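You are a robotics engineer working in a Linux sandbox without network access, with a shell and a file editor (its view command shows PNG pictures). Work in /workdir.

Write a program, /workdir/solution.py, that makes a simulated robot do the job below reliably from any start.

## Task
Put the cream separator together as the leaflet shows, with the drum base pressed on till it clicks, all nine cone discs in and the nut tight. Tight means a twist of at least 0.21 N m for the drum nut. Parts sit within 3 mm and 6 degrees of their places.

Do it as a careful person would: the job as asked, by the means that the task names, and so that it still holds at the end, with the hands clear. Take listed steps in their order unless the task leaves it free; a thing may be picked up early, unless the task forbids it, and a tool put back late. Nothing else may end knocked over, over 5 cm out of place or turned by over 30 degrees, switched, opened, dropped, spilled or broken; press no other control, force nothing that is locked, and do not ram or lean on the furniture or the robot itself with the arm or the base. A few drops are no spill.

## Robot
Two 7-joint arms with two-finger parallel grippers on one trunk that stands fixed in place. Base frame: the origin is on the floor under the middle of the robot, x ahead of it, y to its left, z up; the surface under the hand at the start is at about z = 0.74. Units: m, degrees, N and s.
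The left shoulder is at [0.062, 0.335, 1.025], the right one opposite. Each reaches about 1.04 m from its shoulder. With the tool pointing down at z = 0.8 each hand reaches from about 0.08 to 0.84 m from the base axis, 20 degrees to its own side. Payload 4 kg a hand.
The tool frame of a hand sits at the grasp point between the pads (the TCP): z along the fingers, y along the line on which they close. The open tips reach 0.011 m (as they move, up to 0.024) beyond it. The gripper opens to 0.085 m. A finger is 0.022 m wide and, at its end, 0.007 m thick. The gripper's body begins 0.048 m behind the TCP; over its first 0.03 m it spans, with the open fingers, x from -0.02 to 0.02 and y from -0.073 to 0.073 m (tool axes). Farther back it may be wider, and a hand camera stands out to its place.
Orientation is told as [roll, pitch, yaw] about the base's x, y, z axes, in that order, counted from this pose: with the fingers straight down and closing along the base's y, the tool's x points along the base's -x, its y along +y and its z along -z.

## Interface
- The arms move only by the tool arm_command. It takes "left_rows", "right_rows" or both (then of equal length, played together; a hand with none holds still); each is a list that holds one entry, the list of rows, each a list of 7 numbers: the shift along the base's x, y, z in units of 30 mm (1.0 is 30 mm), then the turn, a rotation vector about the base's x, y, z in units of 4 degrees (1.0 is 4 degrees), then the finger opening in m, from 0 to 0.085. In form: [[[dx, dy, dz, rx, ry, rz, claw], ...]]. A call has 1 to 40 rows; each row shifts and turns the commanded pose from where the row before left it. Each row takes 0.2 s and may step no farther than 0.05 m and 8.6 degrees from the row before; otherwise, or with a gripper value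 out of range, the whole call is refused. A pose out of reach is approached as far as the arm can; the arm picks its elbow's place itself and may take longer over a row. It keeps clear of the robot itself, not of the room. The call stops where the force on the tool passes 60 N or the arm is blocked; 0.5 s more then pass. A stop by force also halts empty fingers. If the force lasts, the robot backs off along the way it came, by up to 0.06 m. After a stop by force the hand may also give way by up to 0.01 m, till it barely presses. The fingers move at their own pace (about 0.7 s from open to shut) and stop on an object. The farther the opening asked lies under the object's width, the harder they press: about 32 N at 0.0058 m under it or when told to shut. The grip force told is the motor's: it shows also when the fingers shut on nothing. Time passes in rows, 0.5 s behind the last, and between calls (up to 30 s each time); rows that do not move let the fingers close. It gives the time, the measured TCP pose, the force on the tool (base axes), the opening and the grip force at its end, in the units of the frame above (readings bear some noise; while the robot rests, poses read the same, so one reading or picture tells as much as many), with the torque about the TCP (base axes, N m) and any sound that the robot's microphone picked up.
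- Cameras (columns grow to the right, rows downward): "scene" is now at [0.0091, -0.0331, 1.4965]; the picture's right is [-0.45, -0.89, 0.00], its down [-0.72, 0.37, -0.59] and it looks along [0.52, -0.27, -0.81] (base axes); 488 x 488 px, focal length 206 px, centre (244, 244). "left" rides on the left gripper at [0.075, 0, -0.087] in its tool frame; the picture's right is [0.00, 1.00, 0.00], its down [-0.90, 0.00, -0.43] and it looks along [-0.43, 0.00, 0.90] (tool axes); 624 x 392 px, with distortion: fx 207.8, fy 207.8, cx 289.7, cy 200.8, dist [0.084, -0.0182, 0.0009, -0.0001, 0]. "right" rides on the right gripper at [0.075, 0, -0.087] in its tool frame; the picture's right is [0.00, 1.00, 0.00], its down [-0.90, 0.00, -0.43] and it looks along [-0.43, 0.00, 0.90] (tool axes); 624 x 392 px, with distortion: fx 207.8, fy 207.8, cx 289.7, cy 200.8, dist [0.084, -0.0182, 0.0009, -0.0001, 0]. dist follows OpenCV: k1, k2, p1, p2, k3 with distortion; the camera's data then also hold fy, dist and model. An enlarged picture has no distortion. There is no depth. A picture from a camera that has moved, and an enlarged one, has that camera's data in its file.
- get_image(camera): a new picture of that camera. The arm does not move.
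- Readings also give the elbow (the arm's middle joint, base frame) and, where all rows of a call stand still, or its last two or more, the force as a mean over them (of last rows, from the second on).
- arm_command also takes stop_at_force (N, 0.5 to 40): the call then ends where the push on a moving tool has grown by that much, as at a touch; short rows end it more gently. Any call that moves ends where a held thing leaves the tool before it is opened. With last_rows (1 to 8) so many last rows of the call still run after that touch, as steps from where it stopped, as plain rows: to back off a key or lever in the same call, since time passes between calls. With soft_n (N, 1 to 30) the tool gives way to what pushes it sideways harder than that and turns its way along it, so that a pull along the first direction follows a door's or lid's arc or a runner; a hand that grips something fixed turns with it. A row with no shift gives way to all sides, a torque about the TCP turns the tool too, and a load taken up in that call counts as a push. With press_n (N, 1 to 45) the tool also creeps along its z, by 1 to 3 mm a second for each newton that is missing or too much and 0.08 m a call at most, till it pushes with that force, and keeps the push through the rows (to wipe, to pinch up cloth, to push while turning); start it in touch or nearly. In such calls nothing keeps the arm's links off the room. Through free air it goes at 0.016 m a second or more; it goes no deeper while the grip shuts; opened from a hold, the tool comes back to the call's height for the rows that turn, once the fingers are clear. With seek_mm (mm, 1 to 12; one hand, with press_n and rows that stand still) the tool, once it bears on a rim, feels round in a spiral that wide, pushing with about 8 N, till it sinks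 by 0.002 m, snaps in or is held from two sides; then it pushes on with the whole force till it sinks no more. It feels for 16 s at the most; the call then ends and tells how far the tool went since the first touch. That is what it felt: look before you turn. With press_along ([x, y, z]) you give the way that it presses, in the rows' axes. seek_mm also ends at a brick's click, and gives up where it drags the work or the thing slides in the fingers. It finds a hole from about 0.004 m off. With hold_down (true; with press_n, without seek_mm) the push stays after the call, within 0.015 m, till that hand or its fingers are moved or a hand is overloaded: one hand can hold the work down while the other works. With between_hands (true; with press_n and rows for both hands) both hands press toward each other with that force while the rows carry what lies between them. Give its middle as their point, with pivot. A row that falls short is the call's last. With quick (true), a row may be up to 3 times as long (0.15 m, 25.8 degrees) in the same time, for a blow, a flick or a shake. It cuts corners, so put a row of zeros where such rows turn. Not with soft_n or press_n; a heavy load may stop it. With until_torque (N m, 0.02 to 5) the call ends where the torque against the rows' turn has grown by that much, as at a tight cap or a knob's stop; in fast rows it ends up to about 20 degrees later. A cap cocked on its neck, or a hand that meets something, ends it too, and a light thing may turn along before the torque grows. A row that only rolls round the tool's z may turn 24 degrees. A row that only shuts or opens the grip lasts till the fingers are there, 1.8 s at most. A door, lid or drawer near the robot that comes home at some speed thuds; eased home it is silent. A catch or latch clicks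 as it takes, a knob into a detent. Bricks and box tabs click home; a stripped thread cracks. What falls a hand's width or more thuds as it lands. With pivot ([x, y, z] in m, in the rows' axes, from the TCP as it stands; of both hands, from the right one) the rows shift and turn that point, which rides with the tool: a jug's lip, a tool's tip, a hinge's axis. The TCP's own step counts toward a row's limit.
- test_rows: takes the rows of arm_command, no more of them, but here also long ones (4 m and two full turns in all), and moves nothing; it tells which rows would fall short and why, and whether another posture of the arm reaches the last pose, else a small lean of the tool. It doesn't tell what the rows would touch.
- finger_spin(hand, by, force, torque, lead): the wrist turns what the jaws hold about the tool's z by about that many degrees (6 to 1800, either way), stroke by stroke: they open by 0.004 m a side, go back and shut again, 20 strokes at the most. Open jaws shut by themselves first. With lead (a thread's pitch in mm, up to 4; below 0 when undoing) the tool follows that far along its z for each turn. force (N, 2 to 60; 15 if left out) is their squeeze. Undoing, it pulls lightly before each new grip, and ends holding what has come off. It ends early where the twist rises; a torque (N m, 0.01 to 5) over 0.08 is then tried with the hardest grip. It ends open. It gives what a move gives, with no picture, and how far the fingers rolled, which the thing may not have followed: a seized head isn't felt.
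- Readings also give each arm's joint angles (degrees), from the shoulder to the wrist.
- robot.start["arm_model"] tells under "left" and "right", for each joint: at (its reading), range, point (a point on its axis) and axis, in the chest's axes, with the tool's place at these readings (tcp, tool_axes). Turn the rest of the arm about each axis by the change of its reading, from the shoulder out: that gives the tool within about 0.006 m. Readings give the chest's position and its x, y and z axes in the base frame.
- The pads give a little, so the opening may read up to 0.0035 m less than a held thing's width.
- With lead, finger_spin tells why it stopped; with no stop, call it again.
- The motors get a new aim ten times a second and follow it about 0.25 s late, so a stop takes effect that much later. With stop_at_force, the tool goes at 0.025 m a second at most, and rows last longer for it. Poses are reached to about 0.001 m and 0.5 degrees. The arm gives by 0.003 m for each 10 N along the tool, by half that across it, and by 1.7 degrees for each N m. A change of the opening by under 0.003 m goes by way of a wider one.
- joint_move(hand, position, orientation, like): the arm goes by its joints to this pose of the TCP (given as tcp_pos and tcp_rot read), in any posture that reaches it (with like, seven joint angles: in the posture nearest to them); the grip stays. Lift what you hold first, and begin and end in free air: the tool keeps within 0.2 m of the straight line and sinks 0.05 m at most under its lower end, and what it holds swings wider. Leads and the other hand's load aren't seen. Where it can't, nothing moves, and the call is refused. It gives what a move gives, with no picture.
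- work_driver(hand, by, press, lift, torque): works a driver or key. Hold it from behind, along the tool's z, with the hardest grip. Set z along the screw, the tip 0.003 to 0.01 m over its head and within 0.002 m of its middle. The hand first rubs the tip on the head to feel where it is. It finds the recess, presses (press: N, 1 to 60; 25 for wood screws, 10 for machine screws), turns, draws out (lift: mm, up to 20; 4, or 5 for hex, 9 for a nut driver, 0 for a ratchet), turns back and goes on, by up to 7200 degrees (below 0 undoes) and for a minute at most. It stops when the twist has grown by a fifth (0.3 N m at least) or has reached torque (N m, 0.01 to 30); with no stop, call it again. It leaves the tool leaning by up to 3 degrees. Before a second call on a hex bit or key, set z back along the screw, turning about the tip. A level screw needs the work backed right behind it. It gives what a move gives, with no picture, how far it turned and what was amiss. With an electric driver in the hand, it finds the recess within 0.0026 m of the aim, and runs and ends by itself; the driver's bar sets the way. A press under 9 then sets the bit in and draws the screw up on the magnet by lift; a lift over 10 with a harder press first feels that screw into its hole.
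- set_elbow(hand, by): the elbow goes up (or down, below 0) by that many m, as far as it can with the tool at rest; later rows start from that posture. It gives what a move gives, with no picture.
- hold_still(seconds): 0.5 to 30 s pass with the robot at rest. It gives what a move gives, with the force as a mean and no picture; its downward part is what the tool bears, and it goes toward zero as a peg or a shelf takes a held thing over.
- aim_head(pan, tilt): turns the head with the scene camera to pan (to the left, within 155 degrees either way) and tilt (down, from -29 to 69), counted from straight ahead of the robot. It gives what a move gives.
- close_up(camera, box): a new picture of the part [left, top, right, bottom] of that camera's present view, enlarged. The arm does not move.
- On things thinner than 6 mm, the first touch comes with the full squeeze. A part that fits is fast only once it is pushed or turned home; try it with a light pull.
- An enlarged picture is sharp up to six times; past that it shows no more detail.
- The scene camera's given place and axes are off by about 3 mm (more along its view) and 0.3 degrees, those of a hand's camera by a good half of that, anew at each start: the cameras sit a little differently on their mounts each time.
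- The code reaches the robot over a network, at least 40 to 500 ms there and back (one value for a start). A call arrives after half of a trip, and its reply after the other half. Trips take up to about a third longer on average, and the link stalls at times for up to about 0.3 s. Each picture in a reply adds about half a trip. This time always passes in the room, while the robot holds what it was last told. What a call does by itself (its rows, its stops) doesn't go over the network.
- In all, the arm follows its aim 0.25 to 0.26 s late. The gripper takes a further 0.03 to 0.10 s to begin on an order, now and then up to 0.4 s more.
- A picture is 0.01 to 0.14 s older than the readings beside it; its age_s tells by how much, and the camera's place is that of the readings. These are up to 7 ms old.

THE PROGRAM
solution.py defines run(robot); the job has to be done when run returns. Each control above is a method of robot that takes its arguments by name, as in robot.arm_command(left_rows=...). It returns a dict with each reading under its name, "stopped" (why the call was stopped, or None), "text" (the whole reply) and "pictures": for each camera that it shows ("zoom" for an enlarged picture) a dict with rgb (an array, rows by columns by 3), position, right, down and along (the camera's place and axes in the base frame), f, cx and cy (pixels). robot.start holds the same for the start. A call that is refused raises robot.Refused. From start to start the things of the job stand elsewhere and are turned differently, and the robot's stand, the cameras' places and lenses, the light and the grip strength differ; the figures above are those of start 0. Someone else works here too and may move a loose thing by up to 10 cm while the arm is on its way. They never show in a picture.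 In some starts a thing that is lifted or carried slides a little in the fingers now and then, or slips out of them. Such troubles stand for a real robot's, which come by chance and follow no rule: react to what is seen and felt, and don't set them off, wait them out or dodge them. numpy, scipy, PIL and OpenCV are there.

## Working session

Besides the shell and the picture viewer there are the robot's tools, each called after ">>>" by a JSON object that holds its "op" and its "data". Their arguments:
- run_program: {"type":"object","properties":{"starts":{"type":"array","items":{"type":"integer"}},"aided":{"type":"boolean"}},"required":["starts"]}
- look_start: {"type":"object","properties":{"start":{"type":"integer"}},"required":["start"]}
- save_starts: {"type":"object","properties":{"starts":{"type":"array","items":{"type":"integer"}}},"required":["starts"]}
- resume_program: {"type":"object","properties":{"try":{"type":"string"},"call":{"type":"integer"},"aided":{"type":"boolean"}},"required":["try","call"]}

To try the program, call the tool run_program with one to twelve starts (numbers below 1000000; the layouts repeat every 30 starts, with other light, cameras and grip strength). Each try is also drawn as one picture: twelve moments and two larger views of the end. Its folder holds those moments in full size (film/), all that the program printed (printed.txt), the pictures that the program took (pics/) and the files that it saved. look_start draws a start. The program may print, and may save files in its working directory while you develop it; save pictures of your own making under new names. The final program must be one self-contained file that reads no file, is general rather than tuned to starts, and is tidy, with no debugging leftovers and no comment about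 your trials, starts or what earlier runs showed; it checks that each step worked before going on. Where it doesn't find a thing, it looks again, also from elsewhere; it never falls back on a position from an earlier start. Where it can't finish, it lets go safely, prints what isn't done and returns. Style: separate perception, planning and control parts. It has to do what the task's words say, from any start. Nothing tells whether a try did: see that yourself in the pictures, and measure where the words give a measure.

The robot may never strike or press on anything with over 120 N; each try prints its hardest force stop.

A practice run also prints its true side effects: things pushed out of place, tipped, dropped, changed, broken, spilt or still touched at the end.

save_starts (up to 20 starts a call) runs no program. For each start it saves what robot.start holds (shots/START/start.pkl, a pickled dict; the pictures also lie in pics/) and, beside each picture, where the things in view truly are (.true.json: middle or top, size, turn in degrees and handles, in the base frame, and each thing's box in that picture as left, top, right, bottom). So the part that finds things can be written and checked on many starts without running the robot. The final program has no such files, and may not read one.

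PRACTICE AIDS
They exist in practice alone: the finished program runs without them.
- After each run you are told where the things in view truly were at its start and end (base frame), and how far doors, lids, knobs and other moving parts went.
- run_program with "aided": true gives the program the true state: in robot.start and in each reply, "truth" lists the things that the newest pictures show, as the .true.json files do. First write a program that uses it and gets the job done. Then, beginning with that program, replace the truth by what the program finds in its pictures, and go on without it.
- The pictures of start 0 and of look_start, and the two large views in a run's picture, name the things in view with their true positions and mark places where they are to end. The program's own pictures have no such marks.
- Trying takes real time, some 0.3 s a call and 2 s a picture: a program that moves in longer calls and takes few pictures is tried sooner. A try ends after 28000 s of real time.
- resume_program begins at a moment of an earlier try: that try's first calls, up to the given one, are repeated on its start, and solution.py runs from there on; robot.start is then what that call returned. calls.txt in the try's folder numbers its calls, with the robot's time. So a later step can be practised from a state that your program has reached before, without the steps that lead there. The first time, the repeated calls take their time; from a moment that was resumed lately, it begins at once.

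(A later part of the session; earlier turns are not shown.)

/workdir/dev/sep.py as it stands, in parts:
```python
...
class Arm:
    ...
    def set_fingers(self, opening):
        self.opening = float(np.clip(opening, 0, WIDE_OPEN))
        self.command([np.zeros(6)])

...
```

```bash
cd /workdir/dev; cat > fl.sh <<'E'
#!/bin/bash
# fl.sh run fromline toline [width]
sed -n "$2,$3p" /workdir/runs/$1/log.txt | grep -v 'fit bear_out\|still_there\|to_see>\|fit make_out\|fit locate\|set_fingers.*w85\|rise>\|>park>' | sed -E 's/ +/ /g; s/\[ /[/g; s/ q \[[^]]*\]//; s/>command//; s/\{.stop_at_force.: /{/; s/stopped in row//; s/\((left|right) hand\)//; s/step \[[^]]*\]//' | cut -c1-${4:-140}
E
chmod +x fl.sh; n=$(grep -n -m1 'DROP drum' ../runs/022_start12/log.txt | cut -d: -f1); ./fl.sh 022_start12 $n '$' | head -130
```

```text
!! DROP drum base row 15 of 19 (400.7,-140.4,871.0 t0.0 h-2.7)
37 150s st>mount>insert>stage>travel l [414.1 -169. 960.1] [-1 0 -138] F [0.2 0. -0.7] w20.4 
!! Setback: the drum base left the fingers.
38 151s et_clear>set_fingers l [414.2 -168.8 960.4] [0 0 -138] F [0.6 -0.1 -0.1] w24.4 
== checkpoint 38 drum base
!! Setback: the left arm did not get there: out of reach.
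== checkpoint 51 drum base
65 237s ee>travel>travel>raise_elbow set_elbow l [435.4 0.8 908.3] [0 45 30] F [1. -0.4 0.3] w85.2 {'by': 0.03001059443601366} 
 fit measure [68] drum base (400.3,-145.7,832.3 t74.1 h-62.4)  m0.84 s0.87
69 274s ine_up>travel>travel l [416.1 -180. 929. ] [0 1 114] F [0.5 -0.6 -0.4] w70.4 
 fit measure [70] drum base (400.1,-145.5,832.0 t74.0 h-62.4)  m0.82 s0.92
71 279s ver>take>grasp>glide l [416.6 -180.7 914.6] [0 1 114] F [-0.3 -0.1 -0.8] w27.9 
72 282s over>take>grasp>feel l [415.9 -181. 859.3] [0 1 114] F [0.5 0.1 -0.2] w27.9 {5.0} 
73 284s ke>grasp>set_fingers l [416.1 -180.9 859.3] [0 1 114] F [0.3 -0.3 -0.4] w15.6 
 fit measure_load [75] drum base (398.1,-147.2,906.8 t74.1 h-61.3)  m0.86 s0.45
76 290s s_on>swing_to>travel l [472.4 -135.8 946.9] [0 0 91] F [-0.2 0.3 -1.3] w15.6 
77 292s ss_on>swing_to>glide l [472. -134.9 944. ] [1 38 91] F [0. 0.4 -1.6] w15.6 
78 300s s_on>swing_to>travel r [475.5 -254.5 1074. ] [0 0 91] F [0.2 0.9 0.1] w70.6 
79 302s ss_on>swing_to>glide r [474.3 -252.6 1071.7] [1 -38 90] F [0.6 0.6 -0.1] w70.1 
80 304s n_over>pass_on>glide r [473. -217.6 1024.1] [1 -38 90] F [0. 0.2 0. ] w70.1 
 fit pass_on [81] drum base (471.2,-119.4,899.0 t37.4 h-89.4)  m0.94 s0.80
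82 306s >pass_on>grasp>glide r [471.8 -207.9 1011.6] [0 -38 91] F [-0.4 -0.5 0. ] w39.9 
83 309s r>pass_on>grasp>feel r [471.8 -171.4 970.1] [0 -37 90] F [0. 0.1 0.4] w39.9 {5.0} 
84 310s on>grasp>set_fingers r [472.1 -171.7 970. ] [0 -37 90] F [-0.1 0.1 0. ] w15.6 
85 311s n>let_go>set_fingers l [472. -135.1 944.4] [1 38 91] F [-0.1 0. 0.1] w26.0 
87 317s ark>swing_back>glide l [473.5 -55.1 1048.4] [0 0 91] F [-0.2 0.2 0.6] w26.0 
89 328s _on>swing_back>glide r [473.6 -171.4 970. ] [0 0 91] F [0.7 -0.5 -0.2] w15.6 
90 330s >stage>travel>travel r [411.6 -174.3 958.3] [0 0 102] F [-0.1 -0.1 0.1] w15.6 
 fit measure_load [91] drum base (414.0,-178.5,868.7 t2.5 h-77.7)  m0.45 s0.87
 fit measure_load [91] drum base (415.0,-188.3,864.1 t10.1 h-77.7)  m0.63 s0.92
 fit follow_stack [91] separator base (414.1,-176.4,740.1 t0.0 h-92.7)  m0.69 s0.46
92 332s t>insert>stage>glide r [416.1 -178.2 966.5] [0 -10 102] F [0.1 -1.3 -0.1] w15.6 
93 335s nt>insert>lower>feel r [415.1 -178.7 918. ] [0 -10 102] F [-0.3 0. 0.2] w15.6 {4.0} 
94 338s nt>insert>lower>feel r [414.3 -178.7 889.9] [0 -10 102] F [-0.2 0.2 1.8] w15.6 {4.0} 
95 340s ert>press_home>press r [414.5 -178.4 888. ] [0 -10 102] F [-2.7 -0.6 11.1] w15.6 {'press_n': 12.0, 'press_along': [0, 0, -1]} heard:
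96 342s e>let_go>set_fingers r [414.5 -178.3 888. ] [0 -10 102] F [-0.1 0. 0.8] w24.3 
98 346s on_stack>set_fingers r [414.4 -178.8 929.5] [0 -10 102] F [0.7 -0.2 -0.1] w84.9 
## placed drum base (-0.4,0.1,61.1 t0.0 h0.0) right
== checkpoint 99 sealing ring
100 352s ine_up>travel>travel r [360.1 226.3 839.3] [0 -2 180] F [0. 0.3 0.3] w82.0 
 fit measure [101] sealing ring (364.1,225.6,757.4 t0.1 h-0.0)  m0.94 s0.82
102 355s tch>take>grasp>glide r [362.7 224.9 822.7] [0 0 180] F [0.1 0.1 0.2] w82.0 
103 358s etch>take>grasp>feel r [364.7 227. 768.6] [0 0 180] F [-0.7 -0.8 -0.1] w82.0 {5.0} 
104 359s ke>grasp>set_fingers r [363.8 226.8 768.4] [0 0 -180] F [0.3 0.7 1.3] w70.1 
105 367s >stage>travel>travel r [415.8 -174.7 929.6] [0 0 178] F [0.3 -0.2 -0.5] w69.8 
 fit measure_load [106] sealing ring (415.2,-174.0,921.5 t5.8 h-2.7)  m0.90 s0.78
 fit follow_stack [106] drum base (414.0,-176.2,801.2 t0.0 h-92.7)  m0.91 s0.78
107 369s t>insert>stage>glide r [414.2 -176.2 926.8] [6 1 178] F [0.1 -0.1 0.4] w69.8 
108 373s nt>insert>lower>feel r [413.5 -177.1 863.8] [6 1 178] F [0. -0.3 -1.4] w69.8 {4.0} 
109 374s >insert>lower>settle r [413.9 -175.9 862.8] [6 1 178] F [-0.9 0.5 -0.6] w69.8 
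110 375s nt>insert>lower>feel r [415. -176.4 853.4] [6 1 178] F [0.7 0.2 -0.5] w69.8 {4.0} 
 fit measure_load [111] sealing ring (414.8,-176.9,845.4 t0.3 h-2.8)  m0.90 s0.70
112 377s >mount>insert>settle r [414.6 -175.2 852.7] [6 1 178] F [0.6 0.6 0.9] w69.8 
113 378s >mount>insert>settle r [414.2 -175.4 851.4] [6 1 178] F [-0.6 -0.2 0.2] w69.8 
114 380s e>let_go>set_fingers r [414.2 -175.3 851.5] [6 1 178] F [-0.1 -1.3 0.8] w74.6 
## placed sealing ring (-1.3,0.8,66.6 t0.0 h-0.0) right
== checkpoint 117 cone disc
118 389s ine_up>travel>travel r [451.7 47.6 847. ] [0 0 -180] F [0.1 -0.3 0.2] w72.5 
 fit measure [119] cone disc (449.5,49.4,765.1 t0.1 h0.0)  m0.96 s1.00
120 391s tch>take>grasp>glide r [450. 49.6 831.1] [0 0 -180] F [0.2 -0.7 0.3] w72.5 
121 394s etch>take>grasp>feel r [448.7 49.3 776. ] [0 0 -180] F [-0.2 0.2 0.4] w72.5 {5.0} 
122 396s ke>grasp>set_fingers r [448.9 49.3 776.3] [0 0 180] F [0.3 -0.1 -0.3] w57.5 
!! DROP cone disc row 20 of 25 (422.8,-120.6,919.0 t0.0 h-2.7)
123 401s st>mount>insert>stage>travel r [415.4 -160.7 929.3] [0 0 177] F [1. -0.2 0.9] w62.8 
!! Setback: the cone disc left the fingers.
124 402s et_clear>set_fingers r [415. -161. 929.2] [0 0 177] F [-0.6 1. 0. ] w66.7 
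== checkpoint 125 cone disc
148 507s ine_up>travel>travel r [532.4 49.1 846.8] [0 0 -45] F [0.4 -0.2 0.5] w72.1 
 fit measure [149] cone disc (534.3,49.4,765.2 t0.1 h0.0)  m1.00 s1.00
150 510s tch>take>grasp>glide r [535.1 49.7 832.6] [0 0 -45] F [-0.2 -0.2 0.3] w72.1 
151 513s etch>take>grasp>feel r [533.4 48.7 776.8] [0 0 -45] F [-0.5 0. -0.1] w72.1 {5.0} 
152 516s ke>grasp>set_fingers r [533.6 48.8 777.2] [0 0 -45] F [-0.4 -0.3 2.5] w55.9 
153 522s >stage>travel>travel r [413.3 -176.7 929.3] [0 0 -48] F [0.8 0.7 0.2] w55.9 
 fit measure_load [154] cone disc (413.3,-176.6,917.1 t0.9 h-2.7)  m0.84 s0.94
 fit measure_load [154] cone disc (413.3,-176.6,917.1 t0.9 h-2.7)  m0.84 s0.94
 fit follow_stack [154] drum base (413.8,-176.0,801.2 t0.0 h-92.7)  m0.72 s0.65
155 524s t>insert>stage>glide r [413.4 -175.7 930.1] [1 0 -48] F [-0.6 0.2 -0.8] w55.9 
156 526s nt>insert>lower>feel r [412.2 -176.1 902.5] [1 0 -48] F [0. -0.4 -0.3] w55.9 {4.0} 
157 527s >insert>lower>settle r [413.8 -175.2 902.5] [1 0 -48] F [0.5 0.8 0.2] w55.9 
158 528s >insert>lower>settle r [413.5 -176.2 902.8] [1 0 -48] F [0.4 1. -0.4] w55.9 
159 532s nt>insert>lower>feel r [414.3 -176. 869.6] [1 0 -48] F [-0.4 -0.5 0.8] w55.9 {4.0}  16 : TOUCH; 
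160 533s nt>insert>lower>feel r [414.1 -175.6 868.9] [1 0 -48] F [-0.5 -0.1 -0.5] w55.9 {6.0}  3 : TOUCH; 
161 535s nt>insert>lower>feel r [414. -175.8 868.6] [1 1 -48] F [-0.4 1.2 1.4] w55.9 {8.0}  3 : TOUCH; 
!! Setback: the cone disc does not go in.
== checkpoint 162 cone disc
163 539s >stage>travel>travel r [414.5 -177.1 930.5] [0 1 -48] F [0.1 -0.4 0.1] w55.9 
 fit measure_load [164] cone disc (414.7,-176.8,918.6 t1.3 h-3.1)  m0.84 s0.94
 fit measure_load [164] cone disc (414.7,-176.8,918.6 t1.3 h-3.1)  m0.84 s0.94
 fit follow_stack [164] drum base (414.2,-175.9,801.1 t0.0 h-92.7)  m0.73 s0.69
165 540s t>insert>stage>glide r [414.5 -175.9 931.2] [0 0 -48] F [-0.2 0.5 -0.3] w55.9 
166 542s nt>insert>lower>feel r [412.9 -176.1 902. ] [0 0 -48] F [0.9 -0.5 -0.1] w55.9 {4.0} 
167 544s >insert>lower>settle r [413. -176. 902.4] [0 0 -48] F [-0.4 0. 0.1] w55.9 
168 545s >insert>lower>settle r [413. -176.1 902.3] [0 0 -48] F [0.4 -0.1 -0.1] w55.9 
169 546s >insert>lower>settle r [414.3 -175.3 902.2] [0 0 -48] F [-0.6 0. -0.4] w55.9 
170 550s nt>insert>lower>feel r [413.7 -175.4 868.6] [0 0 -48] F [0.4 0.6 1.1] w55.9 {4.0}  17 : TOUCH; 
171 552s nt>insert>lower>feel r [413.7 -175.5 868.4] [0 0 -48] F [-0.2 0.3 1.3] w55.9 {6.0}  3 : TOUCH; 
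172 553s nt>insert>lower>feel r [413.5 -175.9 867.7] [0 0 -48] F [-0.9 1. 0.4] w55.9 {8.0}  3 : TOUCH; 
!! Setback: the cone disc does not go in.
== checkpoint 173 cone disc
174 560s t_down>travel>travel r [535.2 49.6 821.5] [0 0 -46] F [0. 0.5 -0.2] w55.9 
 fit measure_load [175] cone disc (535.3,50.0,810.0 t3.9 h-0.4)  m0.94 s0.94
176 562s _back>put_down>glide r [534.5 49.5 821.2] [0 -4 -45] F [0. 0. 0.2] w55.9 
177 563s >put_down>lower>feel r [533.6 50.3 801.3] [0 -4 -45] F [0.6 1.1 0.6] w55.9 {4.0} 
178 564s ut_down>lower>settle r [533.6 50.3 802.1] [0 -4 -45] F [0.1 0. -0.1] w55.9 
179 566s ut_down>lower>settle r [533.6 50.5 800.4] [1 -4 -45] F [-0.4 -0.4 -0.2] w55.9 
180 567s ut_down>lower>settle r [533.4 49.3 800.5] [1 -4 -45] F [-0.7 0. 0.1] w55.9 
181 570s >put_down>lower>feel r [534.4 48.7 776.5] [0 -4 -45] F [-1. 0.2 0.7] w55.9 {4.0}  12 : TOUCH; 
182 571s e>let_go>set_fingers r [534.4 48.7 776.5] [0 -4 -45] F [-0.3 -0.2 0. ] w65.4 
189 592s ee>travel>travel>raise_elbow set_elbow r [527. -132.5 895.1] [0 0 90] F [0. 0.6 -0.2] w85.1 {'by': 0.020722179766974932} 
200 643s >touch>travel>travel r [425.3 -139.5 942.4] [0 0 -108] F [0.4 -1. -0.1] w0.1 
201 645s unt>nudge>touch>feel r [425.7 -139.7 893.9] [0 0 -108] F [-0.6 -0.2 -0.1] w0.1 {4.0} 
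202 648s unt>nudge>touch>feel r [426.3 -139.7 881.2] [0 0 -108] F [-0.3 -0.1 0.5] w0.1 {2.5} 
!! Setback: the fingers did not feel the cone disc.
203 649s et_clear>set_fingers r [426.4 -139.6 881.2] [0 0 -108] F [0.8 0.3 0.3] w4.0 
== checkpoint 204 cone disc
225 742s ee>travel>travel>raise_elbow set_elbow r [483.4 26.9 960.4] [0 0 -15] F [-0.2 -0.8 0.4] w85.0 {'by': 0.028835802646495493} 
227 753s ine_up>travel>travel r [534.9 49.2 844.4] [0 0 -44] F [-0.1 -0.6 -0.9] w72.0 
 fit measure [228] cone disc (534.9,48.4,765.3 t0.1 h0.3)  m1.00 s1.00
229 755s tch>take>grasp>glide r [534.3 49.8 831.5] [0 0 -44] F [-0.1 -0.3 -0.9] w72.3 
230 758s etch>take>grasp>feel r [534.1 50.7 775.9] [0 0 -45] F [0. -0.3 0.6] w72.1 {5.0} 
231 760s ke>grasp>set_fingers r [534.9 50.8 776.6] [0 0 -45] F [-0.6 -0.6 2.5] w56.1 
232 766s >stage>travel>travel r [413.8 -171.3 929.1] [0 0 -48] F [-0.4 -0.5 0. ] w56.1 
 fit measure_load [233] cone disc (415.0,-172.0,917.6 t2.2 h-2.6)  m0.90 s0.96
 fit follow_stack [233] drum base (413.9,-176.1,801.2 t0.0 h-92.7)  m0.70 s0.62
234 768s t>insert>stage>glide r [412.7 -173.9 930.7] [-2 2 -48] F [0.4 -0.3 0.3] w56.1 
235 770s nt>insert>lower>feel r [413.1 -176.8 901.6] [-2 2 -48] F [0.7 -0.5 -0.4] w56.1 {4.0} 
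236 771s >insert>lower>settle r [413.1 -175.7 902. ] [-2 1 -48] F [1.3 -0.3 0.5] w56.1 
237 774s nt>insert>lower>feel r [413.2 -175.5 881.6] [-2 1 -48] F [0.7 2. -1. ] w56.1 {4.0}  10 : TOUCH; 
238 777s nt>insert>lower>feel r [413.1 -175.2 866.6] [-2 1 -48] F [0.2 0.9 -0.6] w56.1 {6.0}  9 : TOUCH; 
239 778s nt>insert>lower>feel r [413.6 -175.3 865.2] [-2 1 -48] F [-0.1 -0.1 -0.3] w56.1 {8.0}  4 : TOUCH; 
```

```bash
cd /workdir/dev; ls; wc -l src/*.py; ls /workdir/runs | tail -8
```

```text
ba.py
ba1.py
ba2.py
ba3.py
ba4.py
build.py
dbg.py
drops.py
e1.py
e2.py
e3.py
e4.py
e5.py
ed.py
fl.sh
h2.py
hooks.py
hough.py
lg.sh
lib0.py
m2.py
m3.py
m4.py
m5.py
mont.py
mv.py
nonut.py
sep.py
src
survey_test.py
t.py
t2.py
t3.py
t4.py
t5.py
t6.py
t7.py
t8.py
t9.py
tools.py
x1.py
x2.py
x3.py
x4.py
z1.py
   249 src/10_geometry.py
   141 src/20_kit.py
   208 src/30_perception.py
   282 src/32_search.py
   511 src/40_planning.py
   220 src/50_control.py
   697 src/60_job.py
  2308 total
019_start6
019_start7
020_start8
020_start9
021_start10
021_start11
022_start12
022_start13
```

```bash
cd /workdir/dev; cat src/10_geometry.py src/20_kit.py
```

```text
"""Puts the cream separator together as its leaflet shows.

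Every part is found with the hand cameras by fitting its edges, looked at again just before it is
taken, measured once more in the fingers, set on the stack under force watch and checked in its seat.

Lengths are in mm and angles in degrees. A hand's frame has its origin at the TCP, y along the line
on which the fingers close and z up along the hand; its camera sits on the -x side.

Sections: geometry, the kit, perception, planning, control, the job.
"""
from contextlib import suppress
from copy import copy
from dataclasses import dataclass, replace
from functools import cached_property, lru_cache
from itertools import chain, islice, product

import cv2
import numpy as np
from scipy import ndimage
from scipy.spatial.transform import Rotation

# ======================================================================================================
# Geometry
# ======================================================================================================

UP = np.array([0.0, 0.0, 1.0])


def unit(vectors):
    return vectors / (np.linalg.norm(vectors, axis=-1, keepdims=True) + 1e-12)


def wrapped(angle):
    return (angle + 180.0) % 360.0 - 180.0


def angle_between(one, other):
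    return np.degrees(np.arccos(np.clip((unit(one) * unit(other)).sum(-1), -1, 1)))


def bearing(vector):
    return np.degrees(np.arctan2(vector[1], vector[0]))


def turned(roll=0.0, pitch=0.0, yaw=0.0):
    return Rotation.from_euler('xyz', [roll, pitch, yaw], degrees=True).as_matrix()


class Pose:
    """A place `p` and a turn `R`, or a batch of them. `pose @ other` chains poses or carries points."""

    def __init__(self, p=(0, 0, 0), R=None):
        self.p = np.array(p, float)
        self.R = np.eye(3) if R is None else np.array(R, float)

    def __matmul__(self, other):
        if isinstance(other, Pose):
            return Pose(self.p + (self.R @ other.p[..., None])[..., 0], self.R @ other.R)
        return np.asarray(other) @ self.R.T + self.p

    def __getitem__(self, index):
        return Pose(self.p[index], self.R[index])

    @property
    def inverse(self):
        return Pose(-self.p @ self.R, self.R.T)

    @property
    def axis(self):
        return self.R[..., 2]

    @property
    def tilt(self):
        return angle_between(self.axis, UP)

    @property
    def heading(self):
        return bearing(self.R[:, 0])

    def shifted(self, shift):
        return Pose(self.p + shift, self.R)

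    def stepped(self, step, pivot=None):
        """The pose after a shift step[:3] and a turn step[3:] about the pivot, both in base axes."""
        pivot = self.p if pivot is None else pivot
        turn = Rotation.from_rotvec(step[3:], degrees=True).as_matrix()
        return Pose(pivot + step[:3] + turn @ (self.p - pivot), turn @ self.R)

    def step_to(self, other):
        return np.r_[other.p - self.p, Rotation.from_matrix(other.R @ self.R.T).as_rotvec(degrees=True)]

    def aligned(self, axis, pivot=None):
        """The pose after the smallest turn that brings its z along the axis."""
        return self.stepped(np.r_[0, 0, 0, unit(np.cross(self.axis, axis)) * angle_between(self.axis, axis)], pivot)

    def raised(self, height):
        """The pose moved along its own z."""
        return self.shifted(height * self.axis)

    def spun(self, angles):
        """The pose turned about its own z; a batch for several angles."""
        return self @ yawed(angles)

    def upright(self):
        return Pose(self.p, turned(yaw=self.heading))


def yawed(angles, place=(0, 0, 0)):
    turns = Rotation.from_rotvec(np.multiply.outer(angles, UP), degrees=True).as_matrix()
    return Pose(np.broadcast_to(place, turns.shape[:-1]), turns)


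def round_points(radius, height, count):
    angle = np.arange(count) * 2 * np.pi / count
    return np.stack([radius * np.cos(angle), radius * np.sin(angle), np.full(count, float(height))], 1)


def line_points(start, end, gap):
    start, end = np.array(start, float), np.array(end, float)
    return np.linspace(start, end, int(np.ceil(np.linalg.norm(end - start) / gap)) + 1)


@dataclass(eq=False)
class Shape:
    """A solid made of an outline (r, z) turned about z and of blocks (low corner, high corner).

    What a camera sees of it: circles (r, z), others from below, the flanks of turned walls ((r, z), (r, z))
    and straight edges (start, end); its colour shows on the circles (r, z) of its faces.
    Blocks and edges may be rounded.
    """
    name: str
    colour: str = 'plain'
    outline: tuple = ()
    blocks: tuple = ()
    circles: tuple = ()
    below: tuple = ()
    walls: tuple = ()
    edges: tuple = ()
    faces: tuple = ()
    rounding: float = 0.0

    GRID = 0.25
    BORDER = 30.0

    @cached_property
    def _section(self):
        """Signed distance to the outline, as a table over z and r."""
        corners = np.array(self.outline, float)
        low = np.array([-corners[:, 0].max() - self.BORDER, corners[:, 1].min() - self.BORDER])
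        columns, rows = np.ceil((corners.max(0) + self.BORDER - low) / self.GRID).astype(int)
        solid = np.zeros((rows, columns), np.uint8)
        for side in (1, -1):
            cv2.fillPoly(solid, [np.round((corners * (side, 1) - low) / self.GRID).astype(np.int32)], 1)
        table = ndimage.distance_transform_edt(1 - solid) - ndimage.distance_transform_edt(solid) * solid + solid
        return table.astype(np.float32) * self.GRID, low

    def distance(self, points):
        """Signed distance of points, given in the shape's frame, from its surface."""
        nearest = np.full(points.shape[:-1], np.inf)
        if self.outline:
            table, low = self._section
            column = (np.hypot(points[..., 0], points[..., 1]) - low[0]) / self.GRID + 0.5
            row = (points[..., 2] - low[1]) / self.GRID + 0.5
            i, j = np.clip(row, 0, table.shape[0] - 1), np.minimum(column, table.shape[1] - 1)
            nearest = table[i.astype(int), j.astype(int)] + np.hypot(row - i, column - j) * self.GRID
        for low, high in self.blocks:
            beyond = np.maximum(low - points, points - high) + self.rounding
            nearest = np.minimum(nearest, np.linalg.norm(np.maximum(beyond, 0), axis=-1)
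                                 + np.minimum(beyond.max(-1), 0) - self.rounding)
        return nearest

    @lru_cache(maxsize=None)
    def skin(self, gap=8.0):
        """Points all over the surface."""
        points = []
        for start, end in zip(self.outline, self.outline[1:] + self.outline[:1]):
            points += [round_points(r, z, int(2 * np.pi * r / gap) + 1) for r, z in line_points(start, end, gap)[1:]]
        for low, high in self.blocks:
            grid = np.array(list(product(*[line_points(a, b, gap) for a, b in zip(low, high)])))
            points.append(grid[(np.isclose(grid, low) | np.isclose(grid, high)).any(1)])
        return np.concatenate(points)

    @cached_property
    def ball(self):
        """Middle and radius of a ball that holds the shape."""
        corners = np.concatenate([round_points(r, z, 16) for r, z in self.outline]
                                 + [list(product(*zip(low, high))) for low, high in self.blocks])
        middle = (corners.min(0) + corners.max(0)) / 2
        return middle, np.linalg.norm(corners - middle, axis=1).max()

    @cached_property
    def face_points(self):
        return np.concatenate([round_points(radius, height, 16) for radius, height in self.faces])

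    def contour(self, eye):
        """Points, and the directions there, of the lines that may show from the eye."""
        gap = np.clip(self.ball[1] / 18, 1.2, 8.0)
        points, directions = [], []
        elevation = unit(eye - self.ball[0])[2] if self.below else 1.0
        for radius, height in dict.fromkeys(self.circles * int(elevation > -0.25) + self.below * int(elevation < 0.25)):
            ring = round_points(radius, height, int(np.clip(2 * np.pi * radius / gap, 20, 96)))
            points.append(ring)
            directions.append(np.cross(UP, ring) / radius)
        lines = [np.add((start, end), side * unit(np.cross(eye - start, eye - end)))
                 for (start, end), side in product(self.edges, {self.rounding, -self.rounding})]
        lines = [line for line in lines if not self.rounding or self.distance(line).max() > -0.01]
        for (r0, z0), (r1, z1) in self.walls:
            cosine = (r0 + (r1 - r0) / (z1 - z0) * (eye[2] - z0)) / np.hypot(eye[0], eye[1])
            for side in (1, -1) if abs(cosine) < 0.97 else ():
                around = turned(yaw=bearing(eye) + side * np.degrees(np.arccos(cosine)))
                lines.append((around @ (r0, 0, z0), around @ (r1, 0, z1)))
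        for start, end in lines:
            along = line_points(start, end, gap * 0.6)
            points.append((along[1:] + along[:-1]) / 2)
            directions.append(unit(np.diff(along, axis=0)))
        return np.concatenate(points), np.concatenate(directions)


@dataclass(eq=False)
class Thing:
    shape: Shape
    pose: Pose
    attempts: int = 0  # how often it has been gone for

    @property
    def middle(self):
        return self.pose @ self.shape.ball[0]

    @property
    def radius(self):
        return self.shape.ball[1]

    def skin(self, gap=8.0):
        return self.pose @ self.shape.skin(gap)

    def distance(self, points):
        return self.shape.distance(self.pose.inverse @ points)


def clearance(points, things, enough=30.0):
    """The least distance between the points and the things, up to `enough`."""
    least = enough
    for thing in things:
        near = points[np.linalg.norm(points - thing.middle, axis=-1) < thing.radius + least]
        if len(near):
            least = min(least, thing.distance(near).min())
    return least


# ======================================================================================================
# The kit. A part's frame has its origin in the middle of its underside and x toward its label or snout.
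# ======================================================================================================

TABLE_HEIGHT = 740.0
MAT_THICKNESS = 8.0


def block_edges(low, high, inset=0.0):
    corners = sorted(set(product(*zip(np.add(low, inset), np.subtract(high, inset)))))
    return tuple((a, b) for a, b in product(corners, corners) if a < b and np.count_nonzero(np.subtract(a, b)) == 1)


def spout(name, colour):
    return Shape(
        name, colour,
        outline=((41.4, 0), (50.3, 0), (51.3, 5.6), (55.45, 5.6), (55.45, 32), (51.9, 31), (51.9, 9), (44.5, 9),
                 (44.5, 18), (41.4, 18)),
        blocks=(((54, -9, 6), (79, 9, 16.5)), ((79, -9, 3), (103.5, 9, 13.5))),
        circles=((55.45, 31.95), (51.9, 30.9), (44.5, 18), (41.35, 18)),
        below=((55.45, 5.6), (50.3, 0), (41.4, 0)),
        edges=(((59, -8.1, 20.3), (102.6, -8.1, 13.3)), ((59, 8.1, 20.3), (102.6, 8.1, 13.3))),
        faces=((53.7, 31.5), (48.2, 20), (42.9, 18)))


LABEL = ((59, -23.1, 12.2), (68.6, 23.1, 42))
HOUSING = Shape(
    'separator base',
    outline=((0, 0), (67.75, 0), (67.75, 8.4), (62.4, 45.5), (55.4, 56), (55.4, 109), (51.9, 108), (51.9, 56),
             (10.6, 56), (10.6, 61), (5.3, 61), (5.3, 70), (2.45, 77.5), (0, 77.5)),
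    blocks=(LABEL,),
    circles=((55.4, 109), (51.9, 107.9), (10.6, 60.7), (51.9, 56), (55.35, 56), (67.75, 8.4), (2.45, 77.5)),
    edges=block_edges(*LABEL),
    faces=((53.6, 108.5), (25, 56)))
DRUM = Shape(
    'drum base',
    outline=((5.6, 0), (38.8, 0), (38.8, 12.9), (36.4, 12.9), (36.4, 4.9), (29.1, 4.9), (14.7, 18), (13.75, 21.6),
             (8, 21.6), (8, 92.3), (6, 95.9), (3.9, 95.9), (3.9, 19), (5.6, 17)),
    circles=((38.8, 12.9), (36.4, 12.9), (29.1, 4.9), (13.75, 21.6), (6, 95.9), (3.9, 95.9)),
    below=((38.8, 0), (5.6, 0), (38.8, 12.9)),
    walls=(((8, 25), (8, 80)),),
    faces=((20, 13), (32, 9)))
RING = Shape(
    'sealing ring', 'dark',
    outline=((29.85, 0), (34.9, 0), (34.9, 3.5), (29.85, 3.5)),
    circles=((34.9, 3.5), (29.85, 3.5), (29.85, 0.1), (34.9, 0.1)),
    faces=((32.4, 3.5),))
DISC = Shape(
    'cone disc',
    outline=((27.5, 0), (28.95, 0), (28.95, 1.9), (14, 13), (8.4, 13), (9.6, 9.2), (14, 9.2), (14, 11)),
    circles=((28.95, 1.85), (14, 12.9), (8.4, 12.95)), below=((28.95, 0), (14, 9.2), (9.6, 9.2), (8.4, 12.95)),
    faces=((11.2, 13), (21, 7.8)))
TOP_DISC = Shape(
    'top disc', 'red',
    outline=((27.5, 0), (28.95, 0), (28.95, 1.8), (14, 13), (14, 27.5), (8.4, 27.5), (8.4, 9.2), (14, 9.2), (14, 11)),
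    circles=((28.95, 1.75), (14, 27.45), (8.4, 27.45)), below=((28.95, 0), (14, 9.2), (9.6, 9.2)),
    walls=(((14, 14), (14, 27)),),
    faces=((11.2, 27.5), (21, 7.8)))
HOOD = Shape(
    'drum hood',
    outline=((32, 0), (34.45, 0), (34.45, 46), (19, 61.2), (19, 73.1), (8.6, 73.1), (8.6, 69), (16.3, 69),
             (16.3, 60), (32, 44.5)),
    circles=((34.45, 46), (19, 73.1), (8.6, 73.1), (19, 61.2), (34.45, 0)),
    below=((34.45, 0), (32, 0), (34.45, 46)), walls=(((34.45, 2), (34.45, 45)),),
    faces=((13.8, 73.1), (25.5, 55)))
NUT = Shape(
    'drum nut', 'brass',
    outline=((8.5, 0), (16, 0), (16, 12.1), (8.5, 12.1)),
    circles=((15, 12.1), (8.5, 12.1)), below=((15, 0), (8.5, 0)),
    faces=((12, 12.1),))
MILK_SPOUT = spout('milk spout', 'blue')
CREAM_SPOUT = spout('cream spout', 'yellow')
CHAMBER = Shape(
    'float chamber',
    outline=((0, 6), (48, 6), (48, 0), (50.5, 0), (51.5, 6), (55.4, 6), (55.4, 10), (34.4, 10), (34.4, 36),
             (31, 35), (31, 10), (0, 10)),
    circles=((55.4, 9.9), (34.4, 35.95), (30.95, 34.85), (55.4, 6), (34.4, 10), (31.1, 9.8), (3.85, 10)),
    below=((55.4, 6), (50.5, 0), (48, 0)),
    faces=((45, 10), (18, 10)))
FLOAT = Shape(
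    'float', 'orange',
    outline=((0, 0), (28.9, 0), (28.9, 10), (7, 12.3), (7, 22), (5.5, 23.7), (0, 23.7)),
    circles=((28.9, 10), (7, 12.3), (28.85, 2.9), (5.5, 23.7)), below=((28.9, 0), (28.9, 10)),
    faces=((18, 11), (3, 23.7)))
BOWL = Shape(
    'bowl',
    outline=((5.1, 10), (35.2, 10), (35.2, 0), (39.3, 0), (39.3, 10), (66.4, 25.5), (75, 44), (75, 71), (72.85, 71),
             (72.85, 44), (64.65, 26.9), (40, 13), (10.4, 13), (10.4, 22.5), (7.3, 25), (5.1, 22.5)),
    circles=((75, 71.05), (72.85, 71.05), (40, 12.9), (64.65, 26.9), (7.2, 25.1)),
    below=((75, 71.05), (39.3, 0), (35.2, 0), (66.4, 25.5), (5.1, 10)),
    faces=((25, 13), (51, 20)))
HANDLE = ((-5, -17, 65), (5, 17, 83))
PLUG = Shape(
    'plug', 'green',
    outline=((0, 0), (3.4, 0), (5, 3.5), (5, 15), (8, 15), (8, 19), (5, 22), (5, 66), (0, 66)),
    blocks=(HANDLE,), circles=((3.4, 0), (8, 15), (8, 19)),
    walls=(((3.4, 0), (5, 3.5)), ((5, 3.5), (5, 14.3)), ((8, 15), (8, 19)), ((5, 22), (5, 65))),
    edges=block_edges(*HANDLE, 3), rounding=3.0,
    faces=((1, 8), (1, 30), (1, 50), (3, 73)))
SOCKET = Shape(
    'socket', 'teal',
    outline=((5.5, 0), (10.5, 0), (10.5, 16), (5.5, 16)), circles=((10.5, 16), (5.5, 16)),
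    faces=((8, 16),))
LEAFLET = Shape('leaflet', blocks=(((0, -215, 0), (10, 215, 305)),), edges=block_edges((0, -210, 0), (0, 210, 300)))
LEAFLET_LEAN = 30.0
TABLE = Shape('table', blocks=(((100, -1200, -30), (1300, 800, 0)),))
PEG = Shape('peg', outline=((0, -18), (13, -18), (13, 11), (7, 11), (7, 18), (0, 18)))
RAILS = Shape('rails', blocks=(((-38, 17, -10), (38, 23, 0)), ((-38, -23, -10), (38, -17, 0)),
                               ((17, -38, -10), (23, 38, 0)), ((-23, -38, -10), (-17, 38, 0))))

# The parts in the leaflet's order.
ORDER = (DRUM, RING, *[DISC] * 9, TOP_DISC, HOOD, NUT, MILK_SPOUT, CREAM_SPOUT, CHAMBER, FLOAT, BOWL, PLUG)
REVERSIBLE = {RING: 3.5, NUT: 12.1}  # parts that are the same either way up, and their heights
SNOUT = tuple(product((70, 80, 90, 98), (-6, 0, 6), (13,)))
# Points that show by their colour which way a part faces.
MARKS = {HOUSING: ('blue', [(x, y, z) for x, z in ((64, 42.8), (67.5, 42.8), (68.3, 36)) for y in range(-19, 20, 9)]),
         MILK_SPOUT: ('blue', SNOUT), CREAM_SPOUT: ('yellow', SNOUT)}
RAISED = {DISC: 25.1, TOP_DISC: 25.1, RING: 17.0}  # parts that wait on pegs or rails, so high over the table


def tip_reach(opening):
    """How far the finger tips stand beyond the TCP."""
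    return np.sqrt(57.3 ** 2 - (opening / 2 - 5.5) ** 2) - 32.7


@lru_cache(maxsize=None)
def fingers(opening):
    half, tip = opening / 2, -tip_reach(opening)
    blocks = []
    for wide, thick, low, high in ((11, 7, 0, 42), (7.5, 12.5, 6, 42), (14, 32, 42, 60)):
        blocks.append(((-wide, half, tip + low), (wide, half + thick, tip + high)))
        blocks.append(((-wide, -half - thick, tip + low), (wide, -half, tip + high)))
    return Shape('fingers', blocks=tuple(blocks))


PALM = Shape(
    'palm', outline=((0, 90), (39, 90), (39, 140), (47, 140), (47, 340), (0, 340)),
    blocks=(((-20, -73, 48), (20, 73, 98)), ((-100, -25, 81), (-66, 25, 125)), ((-75, -45, 120), (-40, 45, 160)),
            ((30, -15, 80), (55, 15, 130))))
```

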